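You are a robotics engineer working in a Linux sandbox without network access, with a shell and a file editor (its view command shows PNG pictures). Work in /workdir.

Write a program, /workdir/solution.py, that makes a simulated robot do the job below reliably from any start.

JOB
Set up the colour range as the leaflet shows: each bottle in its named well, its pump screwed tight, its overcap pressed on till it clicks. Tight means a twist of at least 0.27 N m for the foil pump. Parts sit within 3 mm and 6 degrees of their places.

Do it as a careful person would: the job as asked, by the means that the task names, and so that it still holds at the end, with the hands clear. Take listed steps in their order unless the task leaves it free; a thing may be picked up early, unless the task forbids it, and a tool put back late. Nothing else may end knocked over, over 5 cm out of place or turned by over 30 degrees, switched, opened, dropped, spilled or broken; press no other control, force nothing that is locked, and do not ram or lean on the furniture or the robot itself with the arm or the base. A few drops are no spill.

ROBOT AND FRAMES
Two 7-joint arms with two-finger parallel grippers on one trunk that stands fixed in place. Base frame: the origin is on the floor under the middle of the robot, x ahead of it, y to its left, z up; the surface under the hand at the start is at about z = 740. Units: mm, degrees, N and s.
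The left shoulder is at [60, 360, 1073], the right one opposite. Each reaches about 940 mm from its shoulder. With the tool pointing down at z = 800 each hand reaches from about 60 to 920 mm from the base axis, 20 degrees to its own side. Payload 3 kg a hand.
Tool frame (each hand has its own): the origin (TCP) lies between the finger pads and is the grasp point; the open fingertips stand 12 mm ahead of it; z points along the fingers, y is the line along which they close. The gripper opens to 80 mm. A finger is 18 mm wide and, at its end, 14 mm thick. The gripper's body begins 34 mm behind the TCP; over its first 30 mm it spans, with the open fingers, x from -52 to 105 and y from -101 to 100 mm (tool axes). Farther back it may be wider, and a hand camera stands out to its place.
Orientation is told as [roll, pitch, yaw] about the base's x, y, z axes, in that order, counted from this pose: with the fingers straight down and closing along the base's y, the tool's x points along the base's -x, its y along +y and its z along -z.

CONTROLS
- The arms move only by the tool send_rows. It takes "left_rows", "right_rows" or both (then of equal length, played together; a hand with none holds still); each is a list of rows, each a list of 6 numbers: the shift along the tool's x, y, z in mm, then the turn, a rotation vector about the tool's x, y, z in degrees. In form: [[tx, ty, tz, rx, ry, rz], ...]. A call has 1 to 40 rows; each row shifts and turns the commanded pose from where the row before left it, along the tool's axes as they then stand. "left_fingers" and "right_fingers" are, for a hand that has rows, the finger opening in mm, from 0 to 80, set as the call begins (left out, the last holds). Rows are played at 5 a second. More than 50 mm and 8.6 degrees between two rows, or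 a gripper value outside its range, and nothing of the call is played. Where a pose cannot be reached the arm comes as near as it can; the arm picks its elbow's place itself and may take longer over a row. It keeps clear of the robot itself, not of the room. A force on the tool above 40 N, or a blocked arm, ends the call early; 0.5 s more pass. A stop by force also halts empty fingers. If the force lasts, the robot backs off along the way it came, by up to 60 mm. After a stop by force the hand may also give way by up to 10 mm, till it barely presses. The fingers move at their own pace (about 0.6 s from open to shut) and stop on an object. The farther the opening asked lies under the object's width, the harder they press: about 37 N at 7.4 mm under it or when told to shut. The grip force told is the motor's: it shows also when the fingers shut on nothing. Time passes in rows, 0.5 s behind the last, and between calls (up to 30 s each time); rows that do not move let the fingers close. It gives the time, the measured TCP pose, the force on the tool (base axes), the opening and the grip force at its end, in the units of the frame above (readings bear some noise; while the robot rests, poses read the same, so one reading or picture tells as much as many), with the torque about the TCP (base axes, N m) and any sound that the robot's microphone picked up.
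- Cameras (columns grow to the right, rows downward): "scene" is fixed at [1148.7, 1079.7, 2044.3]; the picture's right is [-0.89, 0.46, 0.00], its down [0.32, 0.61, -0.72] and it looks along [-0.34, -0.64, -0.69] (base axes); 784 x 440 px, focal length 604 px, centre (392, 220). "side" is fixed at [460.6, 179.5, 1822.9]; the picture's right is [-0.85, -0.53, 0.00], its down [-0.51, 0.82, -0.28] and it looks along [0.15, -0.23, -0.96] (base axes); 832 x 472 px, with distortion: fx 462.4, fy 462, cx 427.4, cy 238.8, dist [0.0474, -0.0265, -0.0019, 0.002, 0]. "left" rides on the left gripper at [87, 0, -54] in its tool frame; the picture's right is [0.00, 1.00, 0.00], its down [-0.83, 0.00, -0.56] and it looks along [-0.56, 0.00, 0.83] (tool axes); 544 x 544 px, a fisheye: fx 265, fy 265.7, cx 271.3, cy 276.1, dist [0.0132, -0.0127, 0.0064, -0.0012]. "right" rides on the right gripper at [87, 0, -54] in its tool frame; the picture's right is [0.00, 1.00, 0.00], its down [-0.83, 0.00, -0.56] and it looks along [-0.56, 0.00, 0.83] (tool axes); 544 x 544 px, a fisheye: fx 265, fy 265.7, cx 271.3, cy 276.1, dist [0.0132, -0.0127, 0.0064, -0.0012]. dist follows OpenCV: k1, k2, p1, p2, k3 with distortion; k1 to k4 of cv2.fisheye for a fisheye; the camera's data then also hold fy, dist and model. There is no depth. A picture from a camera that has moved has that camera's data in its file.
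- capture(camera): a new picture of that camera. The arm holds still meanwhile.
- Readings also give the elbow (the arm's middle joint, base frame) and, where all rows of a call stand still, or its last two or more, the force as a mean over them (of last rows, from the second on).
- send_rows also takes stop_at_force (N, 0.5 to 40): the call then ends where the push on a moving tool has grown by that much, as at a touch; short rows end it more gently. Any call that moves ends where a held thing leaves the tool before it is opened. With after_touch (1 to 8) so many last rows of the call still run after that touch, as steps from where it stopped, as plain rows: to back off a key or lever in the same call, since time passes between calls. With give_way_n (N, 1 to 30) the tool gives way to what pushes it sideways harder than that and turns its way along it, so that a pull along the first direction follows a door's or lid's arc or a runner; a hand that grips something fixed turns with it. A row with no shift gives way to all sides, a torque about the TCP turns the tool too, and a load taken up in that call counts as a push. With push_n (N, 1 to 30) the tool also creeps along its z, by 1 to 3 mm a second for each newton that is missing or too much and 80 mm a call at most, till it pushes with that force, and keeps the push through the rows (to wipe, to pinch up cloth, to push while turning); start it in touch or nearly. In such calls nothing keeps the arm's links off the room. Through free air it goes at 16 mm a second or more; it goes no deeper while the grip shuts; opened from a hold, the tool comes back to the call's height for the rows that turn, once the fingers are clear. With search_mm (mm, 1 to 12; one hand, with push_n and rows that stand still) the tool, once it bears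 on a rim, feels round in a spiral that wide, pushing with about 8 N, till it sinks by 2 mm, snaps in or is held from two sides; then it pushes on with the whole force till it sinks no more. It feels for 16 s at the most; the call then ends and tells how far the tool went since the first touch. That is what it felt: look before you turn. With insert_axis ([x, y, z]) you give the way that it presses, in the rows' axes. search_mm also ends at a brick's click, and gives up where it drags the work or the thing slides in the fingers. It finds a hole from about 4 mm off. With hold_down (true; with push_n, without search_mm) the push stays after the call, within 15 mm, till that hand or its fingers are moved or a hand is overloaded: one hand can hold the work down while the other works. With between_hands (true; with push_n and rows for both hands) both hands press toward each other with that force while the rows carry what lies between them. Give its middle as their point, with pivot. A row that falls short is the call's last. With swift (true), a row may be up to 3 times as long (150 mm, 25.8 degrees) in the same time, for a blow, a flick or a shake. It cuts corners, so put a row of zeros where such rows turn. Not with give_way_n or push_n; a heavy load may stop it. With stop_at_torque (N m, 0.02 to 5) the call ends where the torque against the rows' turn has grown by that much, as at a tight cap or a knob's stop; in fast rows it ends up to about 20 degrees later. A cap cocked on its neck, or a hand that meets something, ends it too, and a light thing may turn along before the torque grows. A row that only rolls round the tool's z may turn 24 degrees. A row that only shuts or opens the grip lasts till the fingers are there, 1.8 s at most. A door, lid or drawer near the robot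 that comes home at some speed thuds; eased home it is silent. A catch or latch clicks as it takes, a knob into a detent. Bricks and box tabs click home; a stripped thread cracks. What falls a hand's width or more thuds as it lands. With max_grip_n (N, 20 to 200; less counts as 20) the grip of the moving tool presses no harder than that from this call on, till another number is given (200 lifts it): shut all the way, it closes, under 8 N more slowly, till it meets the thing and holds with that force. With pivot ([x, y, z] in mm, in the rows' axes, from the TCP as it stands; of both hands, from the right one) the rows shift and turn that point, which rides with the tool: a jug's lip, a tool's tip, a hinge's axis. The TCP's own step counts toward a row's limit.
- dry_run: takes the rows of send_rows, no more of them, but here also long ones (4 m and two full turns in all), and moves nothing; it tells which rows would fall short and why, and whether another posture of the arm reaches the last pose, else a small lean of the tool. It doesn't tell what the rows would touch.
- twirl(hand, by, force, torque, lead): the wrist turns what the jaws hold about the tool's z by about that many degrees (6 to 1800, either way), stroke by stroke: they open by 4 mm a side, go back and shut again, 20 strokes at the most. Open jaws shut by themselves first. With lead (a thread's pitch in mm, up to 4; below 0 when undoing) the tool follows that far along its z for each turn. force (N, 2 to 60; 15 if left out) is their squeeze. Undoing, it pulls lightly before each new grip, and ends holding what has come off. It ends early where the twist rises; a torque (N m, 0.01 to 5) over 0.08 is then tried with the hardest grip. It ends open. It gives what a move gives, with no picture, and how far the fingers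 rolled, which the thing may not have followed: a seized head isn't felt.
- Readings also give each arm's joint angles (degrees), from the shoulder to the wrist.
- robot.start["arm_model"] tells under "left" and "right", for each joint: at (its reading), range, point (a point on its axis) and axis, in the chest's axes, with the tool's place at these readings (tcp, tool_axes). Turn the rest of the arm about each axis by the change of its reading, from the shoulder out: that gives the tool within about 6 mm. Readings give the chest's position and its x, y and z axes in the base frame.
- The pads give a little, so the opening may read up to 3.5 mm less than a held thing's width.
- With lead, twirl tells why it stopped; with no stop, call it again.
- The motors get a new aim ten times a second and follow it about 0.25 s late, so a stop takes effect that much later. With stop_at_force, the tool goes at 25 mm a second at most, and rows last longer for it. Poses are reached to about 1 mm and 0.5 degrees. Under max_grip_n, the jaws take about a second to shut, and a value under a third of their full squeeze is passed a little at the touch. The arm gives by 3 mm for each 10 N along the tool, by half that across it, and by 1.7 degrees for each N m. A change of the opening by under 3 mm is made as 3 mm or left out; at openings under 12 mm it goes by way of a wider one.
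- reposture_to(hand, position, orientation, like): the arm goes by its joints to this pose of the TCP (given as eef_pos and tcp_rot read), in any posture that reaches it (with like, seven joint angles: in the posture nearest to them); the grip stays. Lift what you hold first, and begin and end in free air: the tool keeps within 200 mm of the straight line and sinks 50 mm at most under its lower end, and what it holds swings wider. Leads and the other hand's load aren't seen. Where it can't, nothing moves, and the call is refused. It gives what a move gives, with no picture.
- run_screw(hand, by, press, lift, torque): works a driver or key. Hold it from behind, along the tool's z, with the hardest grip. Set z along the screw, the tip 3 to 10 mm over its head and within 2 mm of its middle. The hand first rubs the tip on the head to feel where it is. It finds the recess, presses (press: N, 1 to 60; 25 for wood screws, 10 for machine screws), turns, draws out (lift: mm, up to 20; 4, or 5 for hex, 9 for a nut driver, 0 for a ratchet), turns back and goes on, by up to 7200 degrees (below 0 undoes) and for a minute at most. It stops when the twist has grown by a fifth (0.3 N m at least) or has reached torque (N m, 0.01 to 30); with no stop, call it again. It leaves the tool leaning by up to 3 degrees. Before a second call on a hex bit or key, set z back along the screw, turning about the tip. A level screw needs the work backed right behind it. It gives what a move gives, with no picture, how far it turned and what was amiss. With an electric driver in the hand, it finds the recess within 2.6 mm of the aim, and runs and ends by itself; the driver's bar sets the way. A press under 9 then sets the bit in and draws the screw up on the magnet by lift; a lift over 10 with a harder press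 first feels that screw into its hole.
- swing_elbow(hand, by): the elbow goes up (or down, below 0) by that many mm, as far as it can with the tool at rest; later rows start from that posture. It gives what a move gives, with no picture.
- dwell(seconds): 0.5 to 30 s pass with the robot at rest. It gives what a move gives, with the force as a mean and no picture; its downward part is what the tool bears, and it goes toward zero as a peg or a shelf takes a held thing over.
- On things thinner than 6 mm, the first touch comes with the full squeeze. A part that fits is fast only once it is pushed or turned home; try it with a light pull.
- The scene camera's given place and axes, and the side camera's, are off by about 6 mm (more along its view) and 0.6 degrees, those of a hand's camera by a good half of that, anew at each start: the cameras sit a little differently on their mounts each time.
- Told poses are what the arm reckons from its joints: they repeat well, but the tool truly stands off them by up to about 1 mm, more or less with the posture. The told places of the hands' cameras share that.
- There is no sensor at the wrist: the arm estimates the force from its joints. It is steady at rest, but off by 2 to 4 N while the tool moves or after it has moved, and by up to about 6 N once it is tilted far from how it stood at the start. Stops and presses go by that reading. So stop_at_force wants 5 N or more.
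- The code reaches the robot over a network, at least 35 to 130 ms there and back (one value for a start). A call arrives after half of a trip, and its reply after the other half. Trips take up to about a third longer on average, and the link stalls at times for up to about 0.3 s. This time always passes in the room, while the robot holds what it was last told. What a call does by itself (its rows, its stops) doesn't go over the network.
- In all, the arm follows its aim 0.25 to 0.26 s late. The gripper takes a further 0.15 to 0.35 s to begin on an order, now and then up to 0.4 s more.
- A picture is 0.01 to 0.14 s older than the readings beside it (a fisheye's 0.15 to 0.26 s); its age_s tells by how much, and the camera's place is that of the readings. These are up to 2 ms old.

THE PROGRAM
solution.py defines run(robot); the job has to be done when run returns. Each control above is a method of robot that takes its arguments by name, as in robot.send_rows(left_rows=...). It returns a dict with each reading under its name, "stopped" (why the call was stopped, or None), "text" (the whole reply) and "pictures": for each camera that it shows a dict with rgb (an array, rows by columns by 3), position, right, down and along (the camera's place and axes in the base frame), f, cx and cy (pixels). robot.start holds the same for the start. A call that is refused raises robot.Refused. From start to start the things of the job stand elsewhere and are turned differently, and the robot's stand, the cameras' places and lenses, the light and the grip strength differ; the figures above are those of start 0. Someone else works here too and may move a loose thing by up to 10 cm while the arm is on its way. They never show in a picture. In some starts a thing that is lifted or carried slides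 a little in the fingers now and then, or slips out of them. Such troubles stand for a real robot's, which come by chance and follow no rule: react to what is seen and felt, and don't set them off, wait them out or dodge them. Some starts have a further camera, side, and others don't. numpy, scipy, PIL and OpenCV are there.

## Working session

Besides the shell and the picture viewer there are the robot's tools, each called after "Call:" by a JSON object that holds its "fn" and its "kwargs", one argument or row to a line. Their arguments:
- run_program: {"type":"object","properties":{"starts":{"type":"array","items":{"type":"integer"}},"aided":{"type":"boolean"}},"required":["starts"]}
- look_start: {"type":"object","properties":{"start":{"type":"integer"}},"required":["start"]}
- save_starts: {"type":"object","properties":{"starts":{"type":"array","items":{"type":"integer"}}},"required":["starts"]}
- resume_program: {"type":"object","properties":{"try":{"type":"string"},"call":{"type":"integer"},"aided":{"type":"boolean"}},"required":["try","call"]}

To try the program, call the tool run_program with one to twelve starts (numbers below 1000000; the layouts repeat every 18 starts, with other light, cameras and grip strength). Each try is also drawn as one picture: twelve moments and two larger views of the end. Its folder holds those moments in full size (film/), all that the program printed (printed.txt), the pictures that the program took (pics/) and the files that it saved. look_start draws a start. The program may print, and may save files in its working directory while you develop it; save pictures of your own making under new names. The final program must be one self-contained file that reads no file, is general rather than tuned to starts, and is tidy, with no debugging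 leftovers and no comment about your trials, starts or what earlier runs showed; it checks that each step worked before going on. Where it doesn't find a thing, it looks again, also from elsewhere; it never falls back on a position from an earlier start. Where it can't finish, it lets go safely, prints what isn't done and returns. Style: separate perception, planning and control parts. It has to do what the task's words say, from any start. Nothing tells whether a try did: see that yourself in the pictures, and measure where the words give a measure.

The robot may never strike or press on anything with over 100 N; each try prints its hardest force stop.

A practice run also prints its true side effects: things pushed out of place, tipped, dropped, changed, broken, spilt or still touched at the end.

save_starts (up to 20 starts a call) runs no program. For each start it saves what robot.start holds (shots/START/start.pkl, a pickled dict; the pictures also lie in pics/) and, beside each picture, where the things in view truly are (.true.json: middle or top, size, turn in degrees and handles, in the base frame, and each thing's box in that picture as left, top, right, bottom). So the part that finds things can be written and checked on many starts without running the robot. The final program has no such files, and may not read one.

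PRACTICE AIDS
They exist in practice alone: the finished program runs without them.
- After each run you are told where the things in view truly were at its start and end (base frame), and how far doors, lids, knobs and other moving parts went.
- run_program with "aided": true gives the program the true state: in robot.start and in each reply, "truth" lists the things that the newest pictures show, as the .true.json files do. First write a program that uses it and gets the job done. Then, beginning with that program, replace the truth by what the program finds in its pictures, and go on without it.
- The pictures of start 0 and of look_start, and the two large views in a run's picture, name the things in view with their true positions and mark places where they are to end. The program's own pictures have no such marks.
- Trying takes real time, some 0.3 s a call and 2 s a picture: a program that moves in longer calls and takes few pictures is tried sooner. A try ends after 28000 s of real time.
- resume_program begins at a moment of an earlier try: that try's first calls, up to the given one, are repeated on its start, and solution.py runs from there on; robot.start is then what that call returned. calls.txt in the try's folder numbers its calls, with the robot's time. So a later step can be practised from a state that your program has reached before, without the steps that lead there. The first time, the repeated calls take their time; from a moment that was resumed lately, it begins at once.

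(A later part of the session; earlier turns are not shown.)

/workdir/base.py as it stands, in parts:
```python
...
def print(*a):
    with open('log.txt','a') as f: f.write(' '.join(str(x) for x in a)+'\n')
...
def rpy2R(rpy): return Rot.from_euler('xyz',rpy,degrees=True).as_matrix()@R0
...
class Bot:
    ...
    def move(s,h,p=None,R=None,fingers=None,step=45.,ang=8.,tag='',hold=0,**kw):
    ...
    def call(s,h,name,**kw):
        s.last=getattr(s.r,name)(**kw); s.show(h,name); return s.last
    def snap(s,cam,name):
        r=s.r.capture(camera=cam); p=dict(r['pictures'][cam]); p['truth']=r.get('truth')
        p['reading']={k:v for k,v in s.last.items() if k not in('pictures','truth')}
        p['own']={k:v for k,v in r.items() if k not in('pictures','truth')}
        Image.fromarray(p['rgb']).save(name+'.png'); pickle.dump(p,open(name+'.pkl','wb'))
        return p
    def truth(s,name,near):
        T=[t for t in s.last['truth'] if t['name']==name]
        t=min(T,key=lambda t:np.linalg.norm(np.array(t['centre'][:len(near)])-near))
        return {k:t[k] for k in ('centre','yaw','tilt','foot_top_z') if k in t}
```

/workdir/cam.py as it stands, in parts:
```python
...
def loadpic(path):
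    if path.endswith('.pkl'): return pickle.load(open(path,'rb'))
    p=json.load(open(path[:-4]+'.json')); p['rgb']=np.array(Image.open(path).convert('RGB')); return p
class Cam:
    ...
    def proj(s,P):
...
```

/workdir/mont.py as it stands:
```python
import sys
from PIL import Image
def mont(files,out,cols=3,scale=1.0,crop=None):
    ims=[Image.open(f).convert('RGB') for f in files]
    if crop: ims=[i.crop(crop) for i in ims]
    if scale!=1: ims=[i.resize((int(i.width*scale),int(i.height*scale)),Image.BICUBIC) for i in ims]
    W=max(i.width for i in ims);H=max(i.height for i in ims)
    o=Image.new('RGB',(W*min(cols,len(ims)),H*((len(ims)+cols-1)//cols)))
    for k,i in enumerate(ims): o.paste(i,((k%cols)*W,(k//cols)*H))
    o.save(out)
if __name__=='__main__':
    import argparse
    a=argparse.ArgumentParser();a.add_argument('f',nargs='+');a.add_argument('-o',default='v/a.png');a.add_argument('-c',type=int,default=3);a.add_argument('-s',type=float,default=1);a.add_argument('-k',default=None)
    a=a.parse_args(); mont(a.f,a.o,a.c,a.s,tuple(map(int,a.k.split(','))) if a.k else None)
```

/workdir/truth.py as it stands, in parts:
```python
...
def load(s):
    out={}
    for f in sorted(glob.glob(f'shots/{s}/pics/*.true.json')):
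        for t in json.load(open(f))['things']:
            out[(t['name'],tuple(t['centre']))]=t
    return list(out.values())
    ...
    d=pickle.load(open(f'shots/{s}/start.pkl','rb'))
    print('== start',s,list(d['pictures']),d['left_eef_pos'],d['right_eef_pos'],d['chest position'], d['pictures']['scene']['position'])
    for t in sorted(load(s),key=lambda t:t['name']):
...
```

```bash
cd /workdir; cat > fit0.py <<'E'
from cam import *
from scipy.spatial.transform import Rotation as Rot
from scipy.optimize import least_squares
from scipy.ndimage import map_coordinates, gaussian_filter
import copy
def corrected(c,e):
    d=copy.copy(c); d.pos=c.pos+c.R@e[:3]; d.R=c.R@Rot.from_rotvec(np.radians(e[3:6])).as_matrix(); return d
def plinth(g):
    x,y,z,yaw,pitch,r,xn,xf,yl,yr=g
    P=[];N=[]
    a=np.linspace(0,2*np.pi,24,endpoint=False); u=np.stack([np.cos(a),np.sin(a),0*a],1)
    for i in range(5): P.append(u*r+[0,(2-i)*pitch,0]); N.append(-u)
    t=np.linspace(-150,150,25)
    P.append(np.stack([0*t+xf,t,0*t],1)); N.append(np.tile([1,0,0],(25,1)))
    P.append(np.stack([0*t+xn,t,0*t],1)); N.append(np.tile([-1,0,0],(25,1)))
    t=np.linspace(-40,25,8)
    P.append(np.stack([t,0*t+yl,0*t],1)); N.append(np.tile([0,1,0],(8,1)))
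    P.append(np.stack([t,0*t+yr,0*t],1)); N.append(np.tile([0,-1,0],(8,1)))
    R=Rot.from_euler('z',yaw,degrees=True).as_matrix()
    return np.vstack(P)@R.T+[x,y,z],np.vstack(N)@R.T
def search(c,g,P,N,rad):
    uv=c.proj(P); T=np.cross(N,[0,0,1.]); t=c.proj(P+0.5*T)-uv; n=np.stack([t[:,1],-t[:,0]],1); n/=np.linalg.norm(n,axis=1,keepdims=True)
    n*=np.sign(((c.proj(P+0.5*N)-uv)*n).sum(1))[:,None]
    s=np.arange(-rad-1,rad+1.01,0.5)
    q=uv[:,None]+n[:,None]*s[None,:,None]
    v=map_coordinates(g,[q[...,1],q[...,0]],order=1,mode='nearest')
    d=-(v[:,2:]-v[:,:-2]); k=d[:,1:-1].argmax(1)+1; i=np.arange(len(P))
    a,b,e=d[i,k-1],d[i,k],d[i,k+1]; off=s[k+1]+0.5*np.clip(0.5*(a-e)/np.minimum(a-2*b+e,-1e-6),-1,1)
    ok=(b>4)&(np.hypot(uv[:,0]-272,uv[:,1]-272)<275)&(uv[:,1]>5)&(uv[:,1]<335)
    return uv+n*off[:,None],n,ok
def fit(cams,hands,g0):
    gs=[gaussian_filter(c.rgb.astype(float).mean(2),0.7) for c in cams]
    x=np.r_[g0,np.zeros(12)]
    for rad in (10,6,3,2):
        P,N=plinth(x[:10]); M=[search(corrected(c,x[10+6*h:16+6*h]),g,P,N,rad) for c,g,h in zip(cams,gs,hands)]
        def res(x):
            P,N=plinth(x[:10]); o=[]
            for c,h,(q,n,ok) in zip(cams,hands,M): o.append(((corrected(c,x[10+6*h:16+6*h]).proj(P)-q)*n).sum(1)[ok])
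            return np.concatenate(o+[x[10:]/np.tile([3,3,3,.4,.4,.4],2)*0.5])
        r=least_squares(res,x,loss='soft_l1' if rad>3 else 'cauchy',f_scale=0.5); x=r.x
    P,N=plinth(x[:10])
    per=[round(float(np.median(np.abs(((corrected(c,x[10+6*h:16+6*h]).proj(P)-q)*n).sum(1)[ok]))),2) for c,h,(q,n,ok) in zip(cams,hands,M)]
    return x,per
if __name__=='__main__':
  np.set_printoptions(precision=2,suppress=True,linewidth=200)
  for s,rx in ((7,487),(12,537)):
    for hs in (['left'],['right'],['left','right']):
        cams=[Cam(loadpic(f'runs/005_start{s}/{h}{i}.pkl')) for h in hs for i in range(8)]
        hands=[int(h=='right') for h in hs for i in range(8)]
        x,per=fit(cams,hands,[rx+113,-29,778,0,62.5,19.5,-49,34,161,-161]); print(s,hs,x[:10],x[10:16],x[16:]); 
    print(per)
E
python3 fit0.py
```

```text
7 ['left'] [ 604.83  -29.38  775.29   -0.04   63.93   19.67  -50.05   34.69  165.25 -165.71] [-2.06  0.81  3.22 -0.36 -0.41 -0.03] [0. 0. 0. 0. 0. 0.]
7 ['right'] [ 603.69  -29.43  774.14    0.07   64.02   19.48  -50.38   34.92  166.12 -165.86] [-0.  0. -0. -0.  0.  0.] [-1.63 -3.39 -8.55  0.   -0.21 -0.01]
7 ['left', 'right'] [ 604.26  -29.57  774.74   -0.13   64.01   19.58  -50.14   34.81  165.47 -166.06] [-1.24 -0.4   3.35 -0.47 -0.6   0.04] [-0.66 -2.21 -8.95  0.1  -0.44  0.12]
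[0.13, 0.19, 0.23, 0.47, 0.17, 0.31, 0.2, 0.18, 0.21, 0.2, 0.27, 0.38, 0.23, 0.22, 0.28, 0.21]
12 ['left'] [ 654.1   -29.6   774.96   -0.15   63.84   19.66  -49.85   34.59  164.94 -165.36] [ 1.56  1.43  0.94 -0.15 -0.07 -0.09] [0. 0. 0. 0. 0. 0.]
12 ['right'] [ 654.43  -29.66  775.79   -0.13   63.85   19.62  -49.95   34.55  165.36 -165.05] [-0.  0.  0. -0.  0. -0.] [-0.37 -0.19 -0.49  0.14  0.01  0.03]
12 ['left', 'right'] [ 654.29  -29.57  775.36   -0.08   63.86   19.64  -49.9    34.58  165.16 -165.14] [ 1.24  1.81  0.56 -0.14  0.01 -0.13] [-0.46 -0.6  -0.19  0.13  0.04 -0.01]
[0.16, 0.19, 0.17, 0.21, 0.21, 0.19, 0.21, 0.16, 0.13, 0.18, 0.19, 0.2, 0.18, 0.18, 0.19, 0.13]
```

```bash
cd /workdir; cat > ex4.py <<'E'
def run(robot):
    b=Bot(robot); W=np.array([604,98.5])
    b.move('right',[450,-400,1100],[0,0,0])
    b.move('left',[478,131,960],[0,0,0],fingers=50)
    b.move('left',[478,131,868],step=25,hold=3); b.snap('left','a0')
    b.move('left',fingers=0,hold=4,tag='grip');  b.snap('left','a1')
    b.move('left',[478,131,1010],step=25,hold=3); b.snap('left','a2'); print(b.truth('display bottle',[478,131]))
    b.move('left',[*W,1010]); b.move('left',[*W,900],step=25,hold=3); b.snap('left','a3'); print(b.truth('display bottle',W))
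    b.move('left',[*W,860],step=4,stop_at_force=6,tag='down'); b.snap('left','a4'); print(b.truth('display bottle',W))
    b.move('left',fingers=45,hold=4)
    b.move('left',[*W,1000],step=25); b.move('left',[500,400,1100])
    b.move('right',[487,-226,1000],fingers=45); b.move('right',[487,-226,880],step=25,hold=3); b.snap('right','b0')
    b.move('right',fingers=0,hold=4,tag='grip'); b.snap('right','b1')
    b.move('right',[487,-226,1020],step=20,hold=3); b.snap('right','b2'); print(b.truth('foil pump',[487,-226]))
    b.move('right',[*W,1020],hold=3); b.snap('right','b3'); print(b.truth('foil pump',W))
    b.move('right',[*W,910],step=10,stop_at_force=6,hold=3); b.snap('right','b4'); print(b.truth('foil pump',W))
    b.move('right',[*W,870],step=2,stop_at_force=6,tag='down'); b.snap('right','b5'); print(b.truth('foil pump',W),b.truth('display bottle',W))
    for i in range(3):
        b.call('right','twirl',hand='right',by=360,lead=3,torque=0.35); print(b.truth('foil pump',W),b.truth('display bottle',W))
    b.snap('right','b6')
E
cat base.py ex4.py > solution.py
```

```text
(no output)
```

Call:
{"fn": "run_program", "kwargs": {
  "starts": [7],
  "aided": true
}}

```text
start 7: the program ran to its end; ended at 132 s after 33 calls; force stops 0; side effects: none; picture: runs/006_start7/film.png
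truly, at the start (base frame, mm): display bottle middle [478.0, 131.0, 812.0], turned -11.0 degrees; display bottle middle [699.0, 346.0, 812.0], turned -84.0 degrees; display bottle middle [504.0, 276.0, 812.0], turned 12.0 degrees; display bottle middle [481.0, 68.0, 812.0], turned -154.0 degrees; display bottle middle [547.0, 397.0, 812.0], turned 66.0 degrees; foil pump middle [487.0, -226.0, 829.0], turned -90.0 degrees; pump overcap middle [425.0, 87.0, 761.0], turned 25.0 degrees; foil pump middle [487.0, -276.0, 829.0], turned -90.0 degrees; pump overcap middle [691.0, 135.0, 761.0], turned -172.0 degrees; foil pump middle [487.0, -326.0, 829.0], turned -90.0 degrees; pump overcap middle [645.0, 197.0, 761.0], turned -85.0 degrees; foil pump middle [487.0, -376.0, 829.0], turned -90.0 degrees; pump overcap middle [447.0, 9.0, 761.0], turned -64.0 degrees; foil pump middle [487.0, -426.0, 829.0], turned -90.0 degrees; pump overcap middle [474.0, -117.0, 761.0], turned 27.0 degrees; second foil pump head middle [487.0, -276.0, 901.0], slid to -0.0 (shut 0.0, open 5.0)
truly, at the end (base frame, mm): display bottle middle [604.0, 98.0, 820.0], turned 29.0 degrees; display bottle middle [699.0, 346.0, 812.0], turned -84.0 degrees; display bottle middle [504.0, 276.0, 812.0], turned 12.0 degrees; display bottle middle [481.0, 68.0, 812.0], turned -154.0 degrees; display bottle middle [547.0, 397.0, 812.0], turned 66.0 degrees; foil pump middle [604.0, 98.0, 834.0], turned -88.0 degrees; pump overcap middle [425.0, 87.0, 761.0], turned 25.0 degrees; foil pump middle [486.0, -282.0, 829.0], turned -86.0 degrees; pump overcap middle [691.0, 135.0, 761.0], turned -172.0 degrees; foil pump middle [487.0, -326.0, 829.0], turned -90.0 degrees; pump overcap middle [645.0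, 197.0, 761.0], turned -85.0 degrees; foil pump middle [487.0, -376.0, 829.0], turned -90.0 degrees; pump overcap middle [447.0, 9.0, 761.0], turned -64.0 degrees; foil pump middle [487.0, -426.0, 829.0], turned -90.0 degrees; pump overcap middle [474.0, -117.0, 761.0], turned 27.0 degrees; first foil pump head middle [604.0, 98.0, 906.0], slid to -0.0 (shut 0.0, open 5.0)
truly, parts that move: second foil pump head slides from 0 (shut) to 5 (open) mm: -0 at the start, -0 to -0 on the way, -0 at the end; fourth foil pump head slides from 0 (shut) to 5 (open) mm: -0 at the start, -0 to -0 on the way, -0 at the end; first foil pump head slides from 0 (shut) to 5 (open) mm: -0 at the start, -0 to -0 on the way, -0 at the end
```

```bash
cd /workdir/runs/006_start7; cat log.txt; python3 ../../mont.py a0.png a2.png a3.png b0.png b2.png b3.png b4.png b5.png b6.png -o ../../v/a.png
```

```text
 r t 2.3 p [450.8, -399.2, 1100.1] r [0.0, 0.1, 0.0] F [-2.1, 0.1, 0.6] T [-0.01, -0.09, -0.02] w 80.0 g 0.0 
 l t 4.0 p [478.0, 130.4, 959.8] r [0.1, 0.0, 0.0] F [0.9, 0.1, 1.6] T [-0.15, 0.13, 0.16] w 50.0 g 0.1 
 l t 6.0 p [477.7, 131.0, 868.3] r [0.0, 0.0, 0.0] F [2.0, 0.4, 1.4] T [0.21, -0.01, 0.14] w 50.0 g 0.1 
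grip l t 8.3 p [477.9, 131.0, 868.9] r [0.0, 0.0, 0.0] F [1.3, 0.4, 3.4] T [0.12, 0.01, 0.12] w 22.2 g 42.9 
 l t 10.9 p [477.7, 130.9, 1010.7] r [0.0, 0.0, 0.0] F [1.6, 0.4, -0.1] T [0.16, 0.03, -0.08] w 22.2 g 43.1 
{'centre': [477.0, 131.0, 954.0], 'yaw': -11.0, 'tilt': 0, 'foot_top_z': [891.0, 1016.0]}
 l t 12.3 p [604.0, 98.8, 1011.1] r [0.0, 0.0, 0.0] F [1.1, -0.2, 1.0] T [0.21, 0.05, 0.1] w 22.2 g 43.6 
 l t 14.4 p [604.5, 98.4, 900.6] r [0.0, 0.0, 0.0] F [1.7, 1.1, -0.3] T [0.07, -0.03, 0.07] w 22.1 g 43.3 
{'centre': [604.0, 98.0, 844.0], 'yaw': -11.0, 'tilt': 0, 'foot_top_z': [781.0, 906.0]}
down l t 16.8 p [603.9, 98.1, 877.1] r [0.0, -0.1, 0.0] F [2.3, 1.8, 1.8] T [-0.25, 0.03, -0.13] w 22.1 g 42.7 ["stopped in row 8 (left hand): the force on the tool changed by as much as was asked; the commanded pose now lies on the row's line, as far along as the tool got"]
{'centre': [604.0, 98.0, 820.0], 'yaw': -11.0, 'tilt': 0, 'foot_top_z': [758.0, 883.0]}
 l t 18.9 p [604.0, 98.1, 877.1] r [0.0, -0.1, 0.0] F [1.8, 1.9, 1.5] T [-0.24, 0.07, -0.13] w 45.1 g 0.1 
 l t 20.5 p [604.2, 99.3, 1000.2] r [0.0, -0.1, 0.0] F [1.8, 1.1, 1.4] T [0.03, 0.1, 0.1] w 45.1 g 0.1 
 l t 23.4 p [501.1, 399.8, 1099.9] r [0.0, -0.1, 0.0] F [0.2, 1.5, -0.1] T [-0.13, -0.02, 0.18] w 45.1 g 0.0 
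 r t 25.7 p [486.6, -227.0, 1000.3] r [0.0, 0.1, 0.0] F [-1.7, 1.8, -1.8] T [-0.18, -0.2, 0.0] w 45.0 g 0.1 
 r t 28.6 p [486.7, -225.4, 880.4] r [0.0, 0.1, 0.0] F [-1.2, 1.9, 0.8] T [-0.19, -0.08, 0.05] w 45.0 g 0.1 
grip r t 30.8 p [486.7, -225.5, 880.4] r [0.0, 0.1, 0.0] F [-1.1, 1.8, 0.8] T [-0.19, -0.08, 0.04] w 26.5 g 42.9 
 r t 33.5 p [486.4, -225.9, 1020.4] r [0.0, 0.1, 0.0] F [-0.9, 0.5, -0.3] T [-0.15, -0.05, 0.01] w 26.5 g 43.4 
{'centre': [487.0, -226.0, 969.0], 'yaw': -90.0, 'tilt': 0, 'foot_top_z': [903.0, 1035.0]}
 r t 36.5 p [602.5, 98.5, 1019.9] r [0.0, 0.1, 0.1] F [-1.0, 0.6, -0.3] T [0.07, -0.11, -0.08] w 26.5 g 42.5 
{'centre': [603.0, 98.0, 969.0], 'yaw': -90.0, 'tilt': 0, 'foot_top_z': [903.0, 1035.0]}
 r t 42.3 p [603.0, 98.4, 909.4] r [0.0, 0.1, 0.1] F [-0.3, 1.6, 0.2] T [-0.18, 0.03, 0.0] w 26.5 g 42.7 
{'centre': [604.0, 98.0, 858.0], 'yaw': -90.0, 'tilt': 0, 'foot_top_z': [792.0, 924.0]}
down r t 45.1 p [603.2, 98.9, 897.1] r [0.0, 0.1, 0.1] F [-2.5, -0.5, -0.5] T [0.16, -0.23, -0.1] w 26.5 g 43.1 ["stopped in row 10 (right hand): the force on the tool changed by as much as was asked; the commanded pose now lies on the row's line, as far along as the tool got"]
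{'centre': [604.0, 99.0, 846.0], 'yaw': -90.0, 'tilt': 0, 'foot_top_z': [780.0, 912.0]} {'centre': [604.0, 98.0, 820.0], 'yaw': -11.0, 'tilt': 0, 'foot_top_z': [758.0, 883.0]}
twirl r t 73.3 p [602.2, 98.9, 896.1] r [0.1, 0.0, 0.1] F [-0.9, 0.1, 0.1] T [-0.01, 0.07, -0.08] w 41.5 g 0.1 ['fingers rolled: 360.0', 'strokes: 3']
{'centre': [604.0, 98.0, 835.0], 'yaw': -89.0, 'tilt': 0, 'foot_top_z': [769.0, 901.0]} {'centre': [604.0, 98.0, 820.0], 'yaw': -89.0, 'tilt': 0, 'foot_top_z': [758.0, 883.0]}
twirl r t 102.9 p [602.7, 98.4, 895.0] r [0.6, 0.2, -0.3] F [-2.0, 0.0, 0.7] T [0.04, -0.23, -0.06] w 41.6 g 0.1 ['fingers rolled: 360.0', 'strokes: 3']
{'centre': [605.0, 97.0, 835.0], 'yaw': -89.0, 'tilt': 0, 'foot_top_z': [769.0, 901.0]} {'centre': [605.0, 97.0, 820.0], 'yaw': -21.0, 'tilt': 0, 'foot_top_z': [758.0, 883.0]}
twirl r t 132.2 p [603.0, 97.5, 894.2] r [0.9, 0.2, 0.0] F [-1.5, -0.3, -0.3] T [-0.04, -0.14, -0.1] w 41.7 g 0.0 ['fingers rolled: 360.0', 'strokes: 3']
{'centre': [604.0, 98.0, 834.0], 'yaw': -88.0, 'tilt': 0, 'foot_top_z': [768.0, 900.0]} {'centre': [604.0, 98.0, 820.0], 'yaw': 29.0, 'tilt': 0, 'foot_top_z': [758.0, 883.0]}
```

View /workdir/v/a.png

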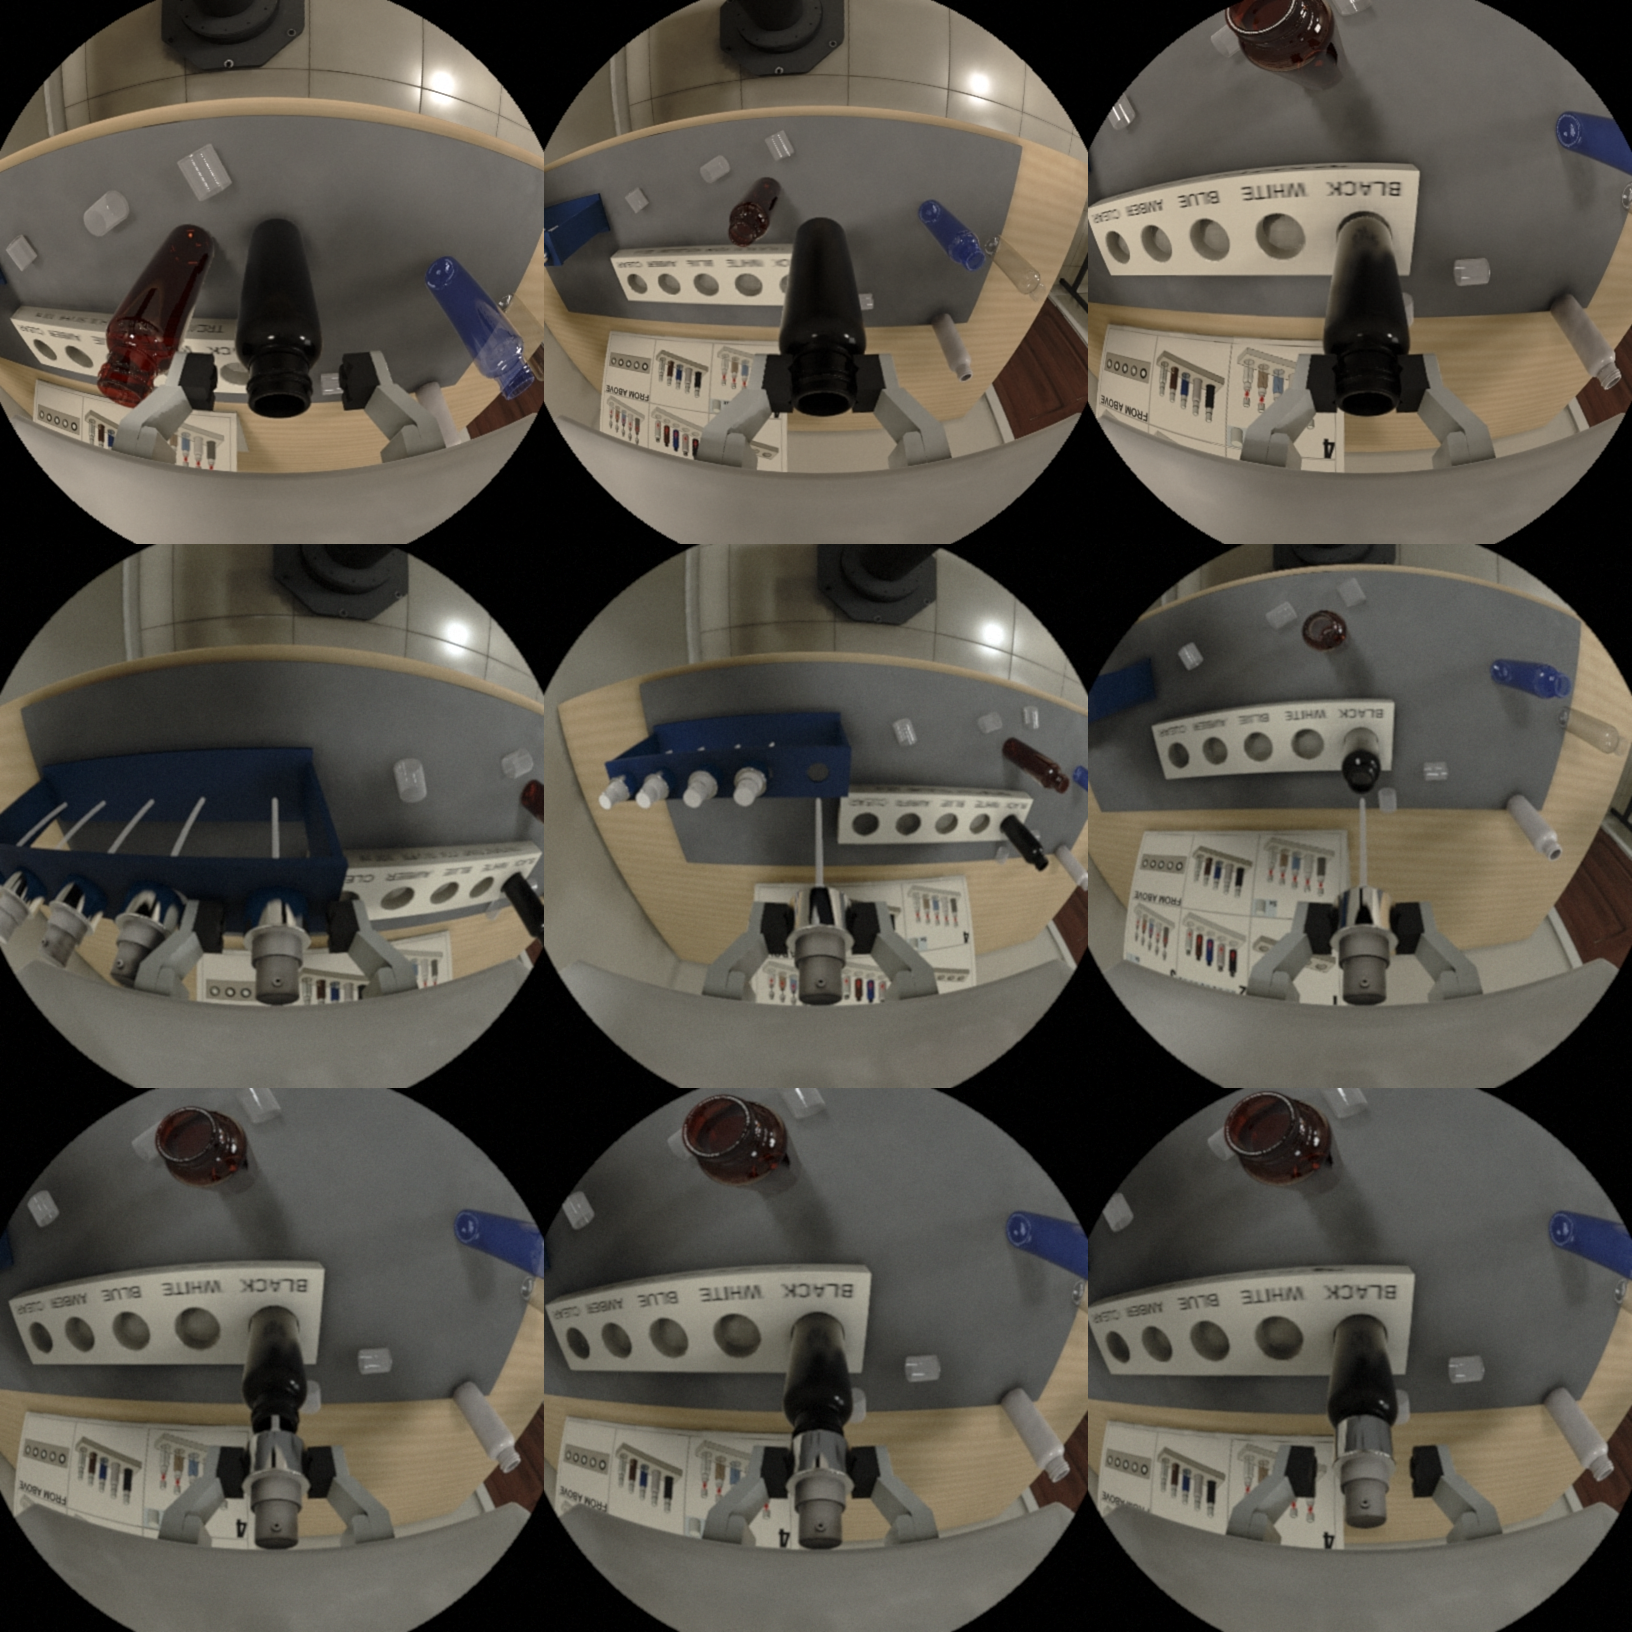

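```bash
cd /workdir; cat > ex5.py <<'E'
def run(robot):
    b=Bot(robot)
    b.move('left',[560,130,1100],[0,0,0],fingers=40)
    b.move('right',[560,-130,1130],[0,-45,90],hold=4); b.snap('right','g0')
    b.move('left',[560,130,1100],[0,0,-90],hold=4); b.snap('right','g1')
    b.move('left',[560,130,1100],[0,0,90],hold=4); b.snap('right','g2')
    b.move('left',[560,30,1130],[0,0,90],hold=4); b.snap('right','g3')
    b.move('left',[560,130,1100],[0,0,0],hold=4)
    b.move('left',[560,70,1120],[0,0,0],hold=4); b.snap('right','g4')
    b.move('right',[560,-300,1200],[0,-45,90],hold=4); b.snap('right','g5')
E
cat base.py ex5.py > solution.py
```

```text
(no output)
```

Call:
{"fn": "run_program", "kwargs": {
  "starts": [12]
}}

```text
start 12: the program ran to its end; ended at 27 s after 14 calls; force stops 0; side effects: none; picture: runs/007_start12/film.png
truly, at the start (base frame, mm): display bottle middle [484.0, 229.0, 812.0], turned 62.0 degrees; display bottle middle [748.0, 363.0, 812.0], turned -67.0 degrees; display bottle middle [512.0, 78.0, 812.0], turned 73.0 degrees; display bottle middle [475.0, 395.0, 812.0], turned 149.0 degrees; display bottle middle [551.0, 409.0, 812.0], turned -137.0 degrees; foil pump middle [537.0, -226.0, 829.0], turned -90.0 degrees; pump overcap middle [451.0, 132.0, 761.0], turned -122.0 degrees; foil pump middle [537.0, -276.0, 829.0], turned -90.0 degrees; pump overcap middle [681.0, 313.0, 761.0], turned -109.0 degrees; foil pump middle [537.0, -326.0, 829.0], turned -90.0 degrees; pump overcap middle [686.0, 356.0, 761.0], turned 74.0 degrees; foil pump middle [537.0, -376.0, 829.0], turned -90.0 degrees; pump overcap middle [502.0, -81.0, 761.0], turned 65.0 degrees; foil pump middle [537.0, -426.0,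 829.0], turned -90.0 degrees; pump overcap middle [526.0, 155.0, 761.0], turned -56.0 degrees; first foil pump head middle [537.0, -226.0, 901.0], slid to -0.0 (shut 0.0, open 5.0)
truly, at the end (base frame, mm): display bottle middle [484.0, 229.0, 812.0], turned 62.0 degrees; display bottle middle [748.0, 363.0, 812.0], turned -67.0 degrees; display bottle middle [512.0, 78.0, 812.0], turned 73.0 degrees; display bottle middle [475.0, 395.0, 812.0], turned 149.0 degrees; display bottle middle [551.0, 409.0, 812.0], turned -137.0 degrees; foil pump middle [537.0, -226.0, 829.0], turned -90.0 degrees; pump overcap middle [451.0, 132.0, 761.0], turned -122.0 degrees; foil pump middle [537.0, -276.0, 829.0], turned -90.0 degrees; pump overcap middle [681.0, 313.0, 761.0], turned -109.0 degrees; foil pump middle [537.0, -326.0, 829.0], turned -90.0 degrees; pump overcap middle [686.0, 356.0, 761.0], turned 74.0 degrees; foil pump middle [537.0, -376.0, 829.0], turned -90.0 degrees; pump overcap middle [502.0, -81.0, 761.0], turned 65.0 degrees; foil pump middle [537.0, -426.0, 829.0], turned -90.0 degrees; pump overcap middle [526.0, 155.0, 761.0], turned -56.0 degrees; second foil pump head middle [537.0, -276.0, 901.0], slid to -0.0 (shut 0.0, open 5.0)
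truly, parts that move: first foil pump head slides from 0 (shut) to 5 (open) mm: -0 at the start, -0 to -0 on the way, -0 at the end; second foil pump head slides from 0 (shut) to 5 (open) mm: -0 at the start, -0 to -0 on the way, -0 at the end
```

```bash
cd /workdir; cat runs/007_start12/log.txt | cut -c1-200; cat > vg.py <<'E'
from fit0 import *
from base import rpy2R
ims=[]
for n,ax in (('g0',0),('g4',0),('g2',1),('g3',1)):
    p=loadpic(f'runs/007_start12/{n}.pkl'); c=Cam(p); r=p['reading']; t=np.array(r['left_eef_pos']); R=rpy2R(r['left_tcp_rot'])
    ext=150 if n in('g0','g2') else 110; res=ext/370
    U,V=np.meshgrid(np.arange(-ext,ext,res),np.arange(-2*ext+30,30,res))
    P=t+U[...,None]*R[:,ax]+V[...,None]*R[:,2]
    uv=c.proj(P).astype(np.float32); im=cv2.remap(c.rgb,uv[...,0],uv[...,1],cv2.INTER_CUBIC); im=np.clip(im*1.4,0,255).astype(np.uint8)[:740,:740].copy()
    for u in range(-140,141,20):
        if abs(u)<ext: x=int((u+ext)/res); im[::3,x]=(255,255,0); cv2.putText(im,str(u),(x,12),0,0.4,(255,0,0),1)
    for v in range(-260,30,20):
        y=int((v+2*ext-30)/res)
        if y>=0: im[y,::3]=(255,255,0); cv2.putText(im,str(v),(0,y),0,0.4,(255,0,0),1)
    ims.append(im)
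Image.fromarray(np.vstack([np.hstack(ims[:2]),np.hstack(ims[2:])])).save('v/a.png')
E
python3 vg.py
```

```text
 l t 1.6 p [559.7, 129.7, 1100.4] r [0.2, 0.1, 0.0] F [0.4, -1.9, 1.0] T [0.2, -0.1, -0.02] w 40.0 g 0.0 
 r t 5.6 p [559.4, -130.5, 1130.3] r [-0.4, -45.3, 90.2] F [-0.6, -1.8, -0.5] T [0.05, 0.03, 0.05] w 80.0 g 0.2 
 l t 9.6 p [559.9, 129.8, 1100.4] r [-0.2, 0.1, -89.9] F [0.9, -0.8, 1.3] T [-0.07, -0.04, 0.38] w 40.0 g 0.0 
 l t 15.7 p [560.0, 130.0, 1100.6] r [0.0, -0.3, 90.0] F [-0.3, 0.1, -0.3] T [-0.03, -0.04, 0.1] w 40.0 g 0.1 
 l t 18.4 p [560.1, 30.2, 1130.5] r [0.2, -0.1, 90.0] F [0.4, -1.1, 1.4] T [0.08, -0.1, 0.18] w 40.0 g 0.0 
 l t 22.4 p [559.9, 130.2, 1100.8] r [-0.1, -0.2, 0.1] F [1.9, -1.1, 0.5] T [0.17, -0.02, 0.16] w 40.0 g 0.0 
 l t 24.1 p [559.5, 70.3, 1120.1] r [-0.1, -0.2, 0.1] F [1.6, 0.6, 0.6] T [-0.18, 0.14, 0.22] w 40.0 g 0.0 
 r t 26.7 p [559.6, -300.5, 1199.7] r [0.1, -45.1, 89.8] F [-0.1, -0.2, -1.3] T [-0.01, 0.22, 0.16] w 80.0 g 0.0 
```

View /workdir/v/a.png

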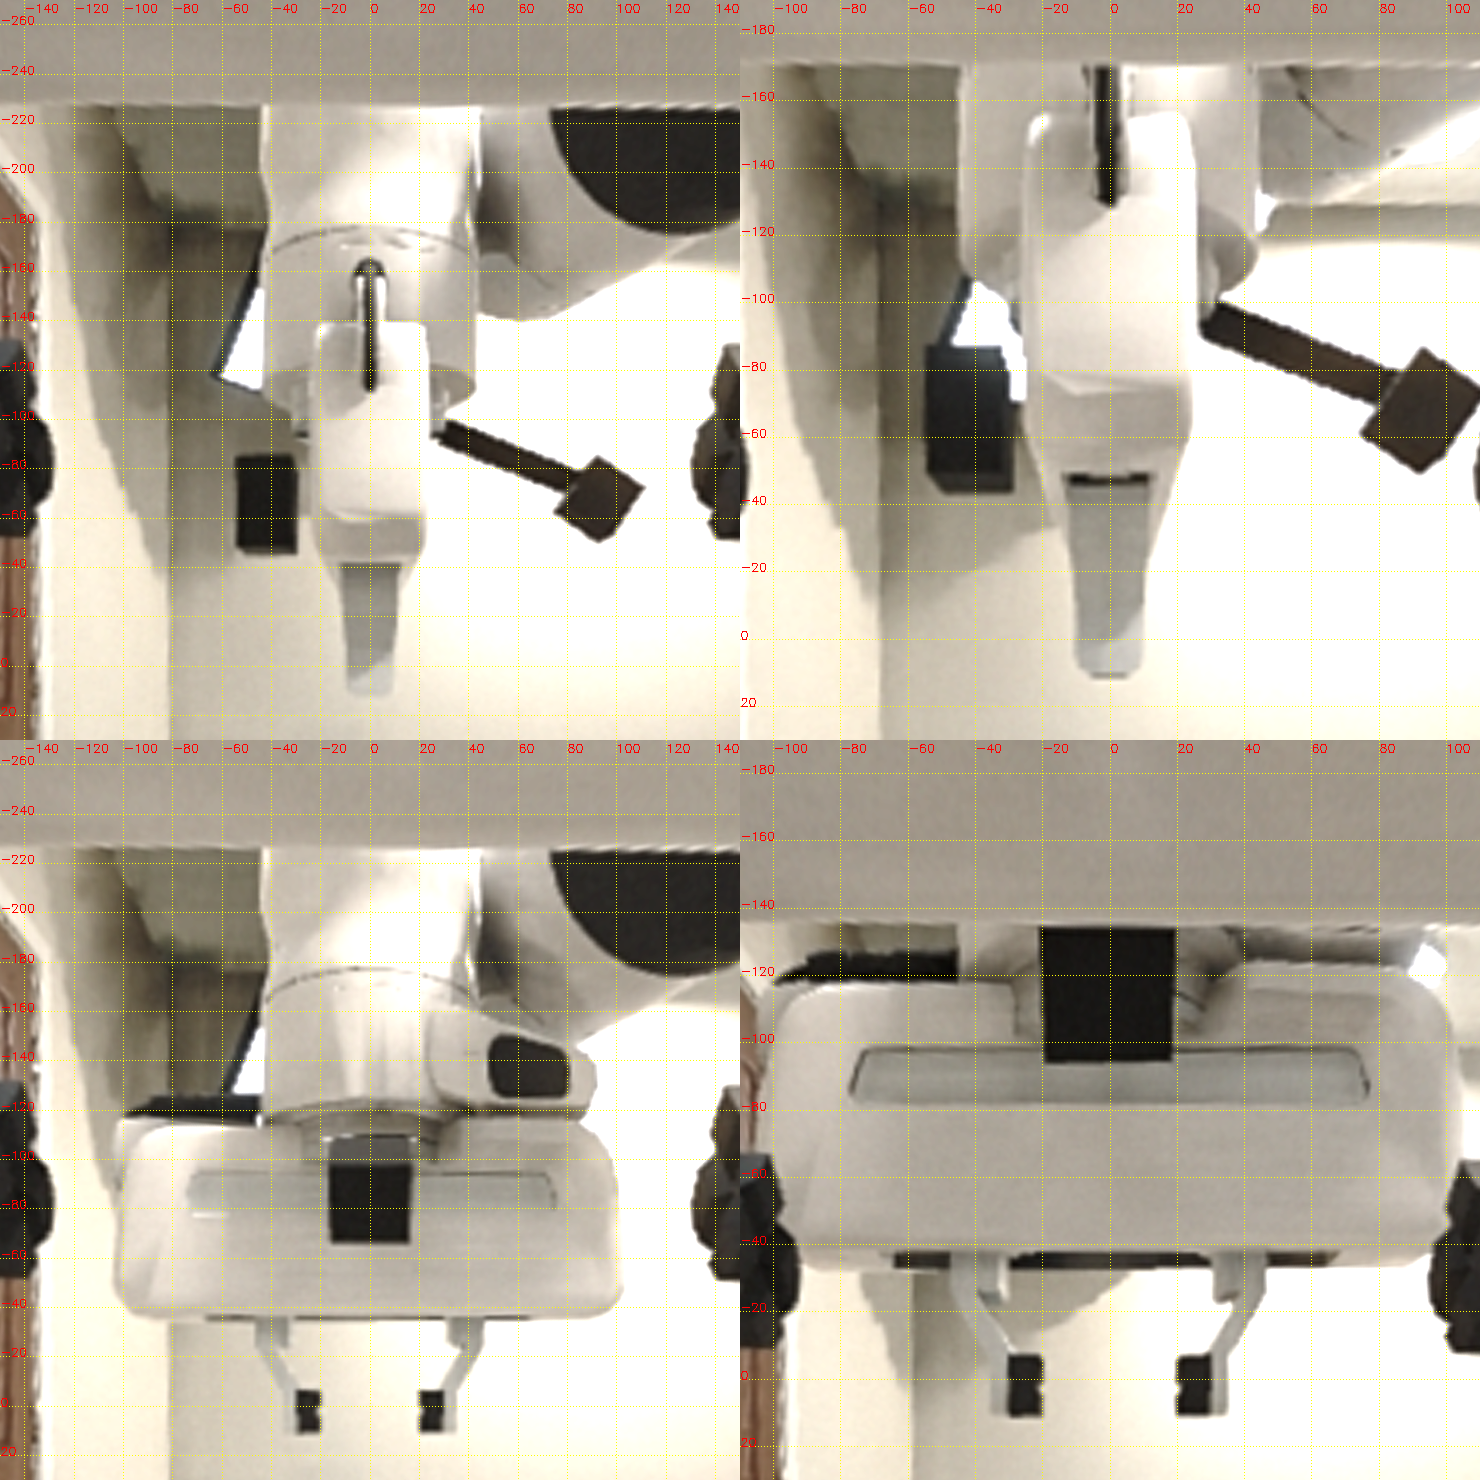

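```bash
cd /workdir; cat > crops.py <<'E'
from cam import *
def crop(c,P,half,size=200):
    P=np.array(P,float); a=P-c.pos; d=np.linalg.norm(a); a/=d; r=np.cross(c.R[:,1],a); r/=np.linalg.norm(r); dn=np.cross(a,r)
    U,V=np.meshgrid(np.linspace(-half,half,size),np.linspace(-half,half,size))
    uv=c.proj(P+U[...,None]*r+V[...,None]*dn).astype(np.float32)
    return cv2.remap(c.rgb,uv[...,0],uv[...,1],cv2.INTER_CUBIC)
def best(s,P,n):
    cams=[Cam(loadpic(f'sv/{s}/L{i}.pkl')) for i in range(9)]
    cams=[c for c in cams if c.proj(P)[1]<350 and np.hypot(*(c.proj(P)-272))<250]
    return sorted(cams,key=lambda c:np.linalg.norm(c.pos-P))[:n]
if __name__=='__main__':
  rows=[]
  for ss in ((1,10),(14,16),(0,2),(8,15),(17,6)):
    row=[]
    for s in ss:
        T=json.load(open(f'sv/{s}/truth.json')); P=np.array([t for t in T if t['name']=='display bottle'][4]['centre'])
        row+=[crop(c,P,85) for c in best(s,P,4)]
    row+=[np.zeros((200,200,3),np.uint8)]*(8-len(row)); rows.append(np.hstack(row))
  for ss in (((1,3),(16,1)),((14,0),(2,4))):
    row=[]
    for s,k in ss:
        T=json.load(open(f'sv/{s}/truth.json')); P=np.array([t for t in T if t['name']=='pump overcap'][k]['centre'])
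        row+=[crop(c,P,40) for c in best(s,P,4)]
    row+=[np.zeros((200,200,3),np.uint8)]*(8-len(row)); rows.append(np.hstack(row))
  Image.fromarray(np.vstack(rows)).save('v/a.png')
E
python3 crops.py
```

```text
(no output)
```

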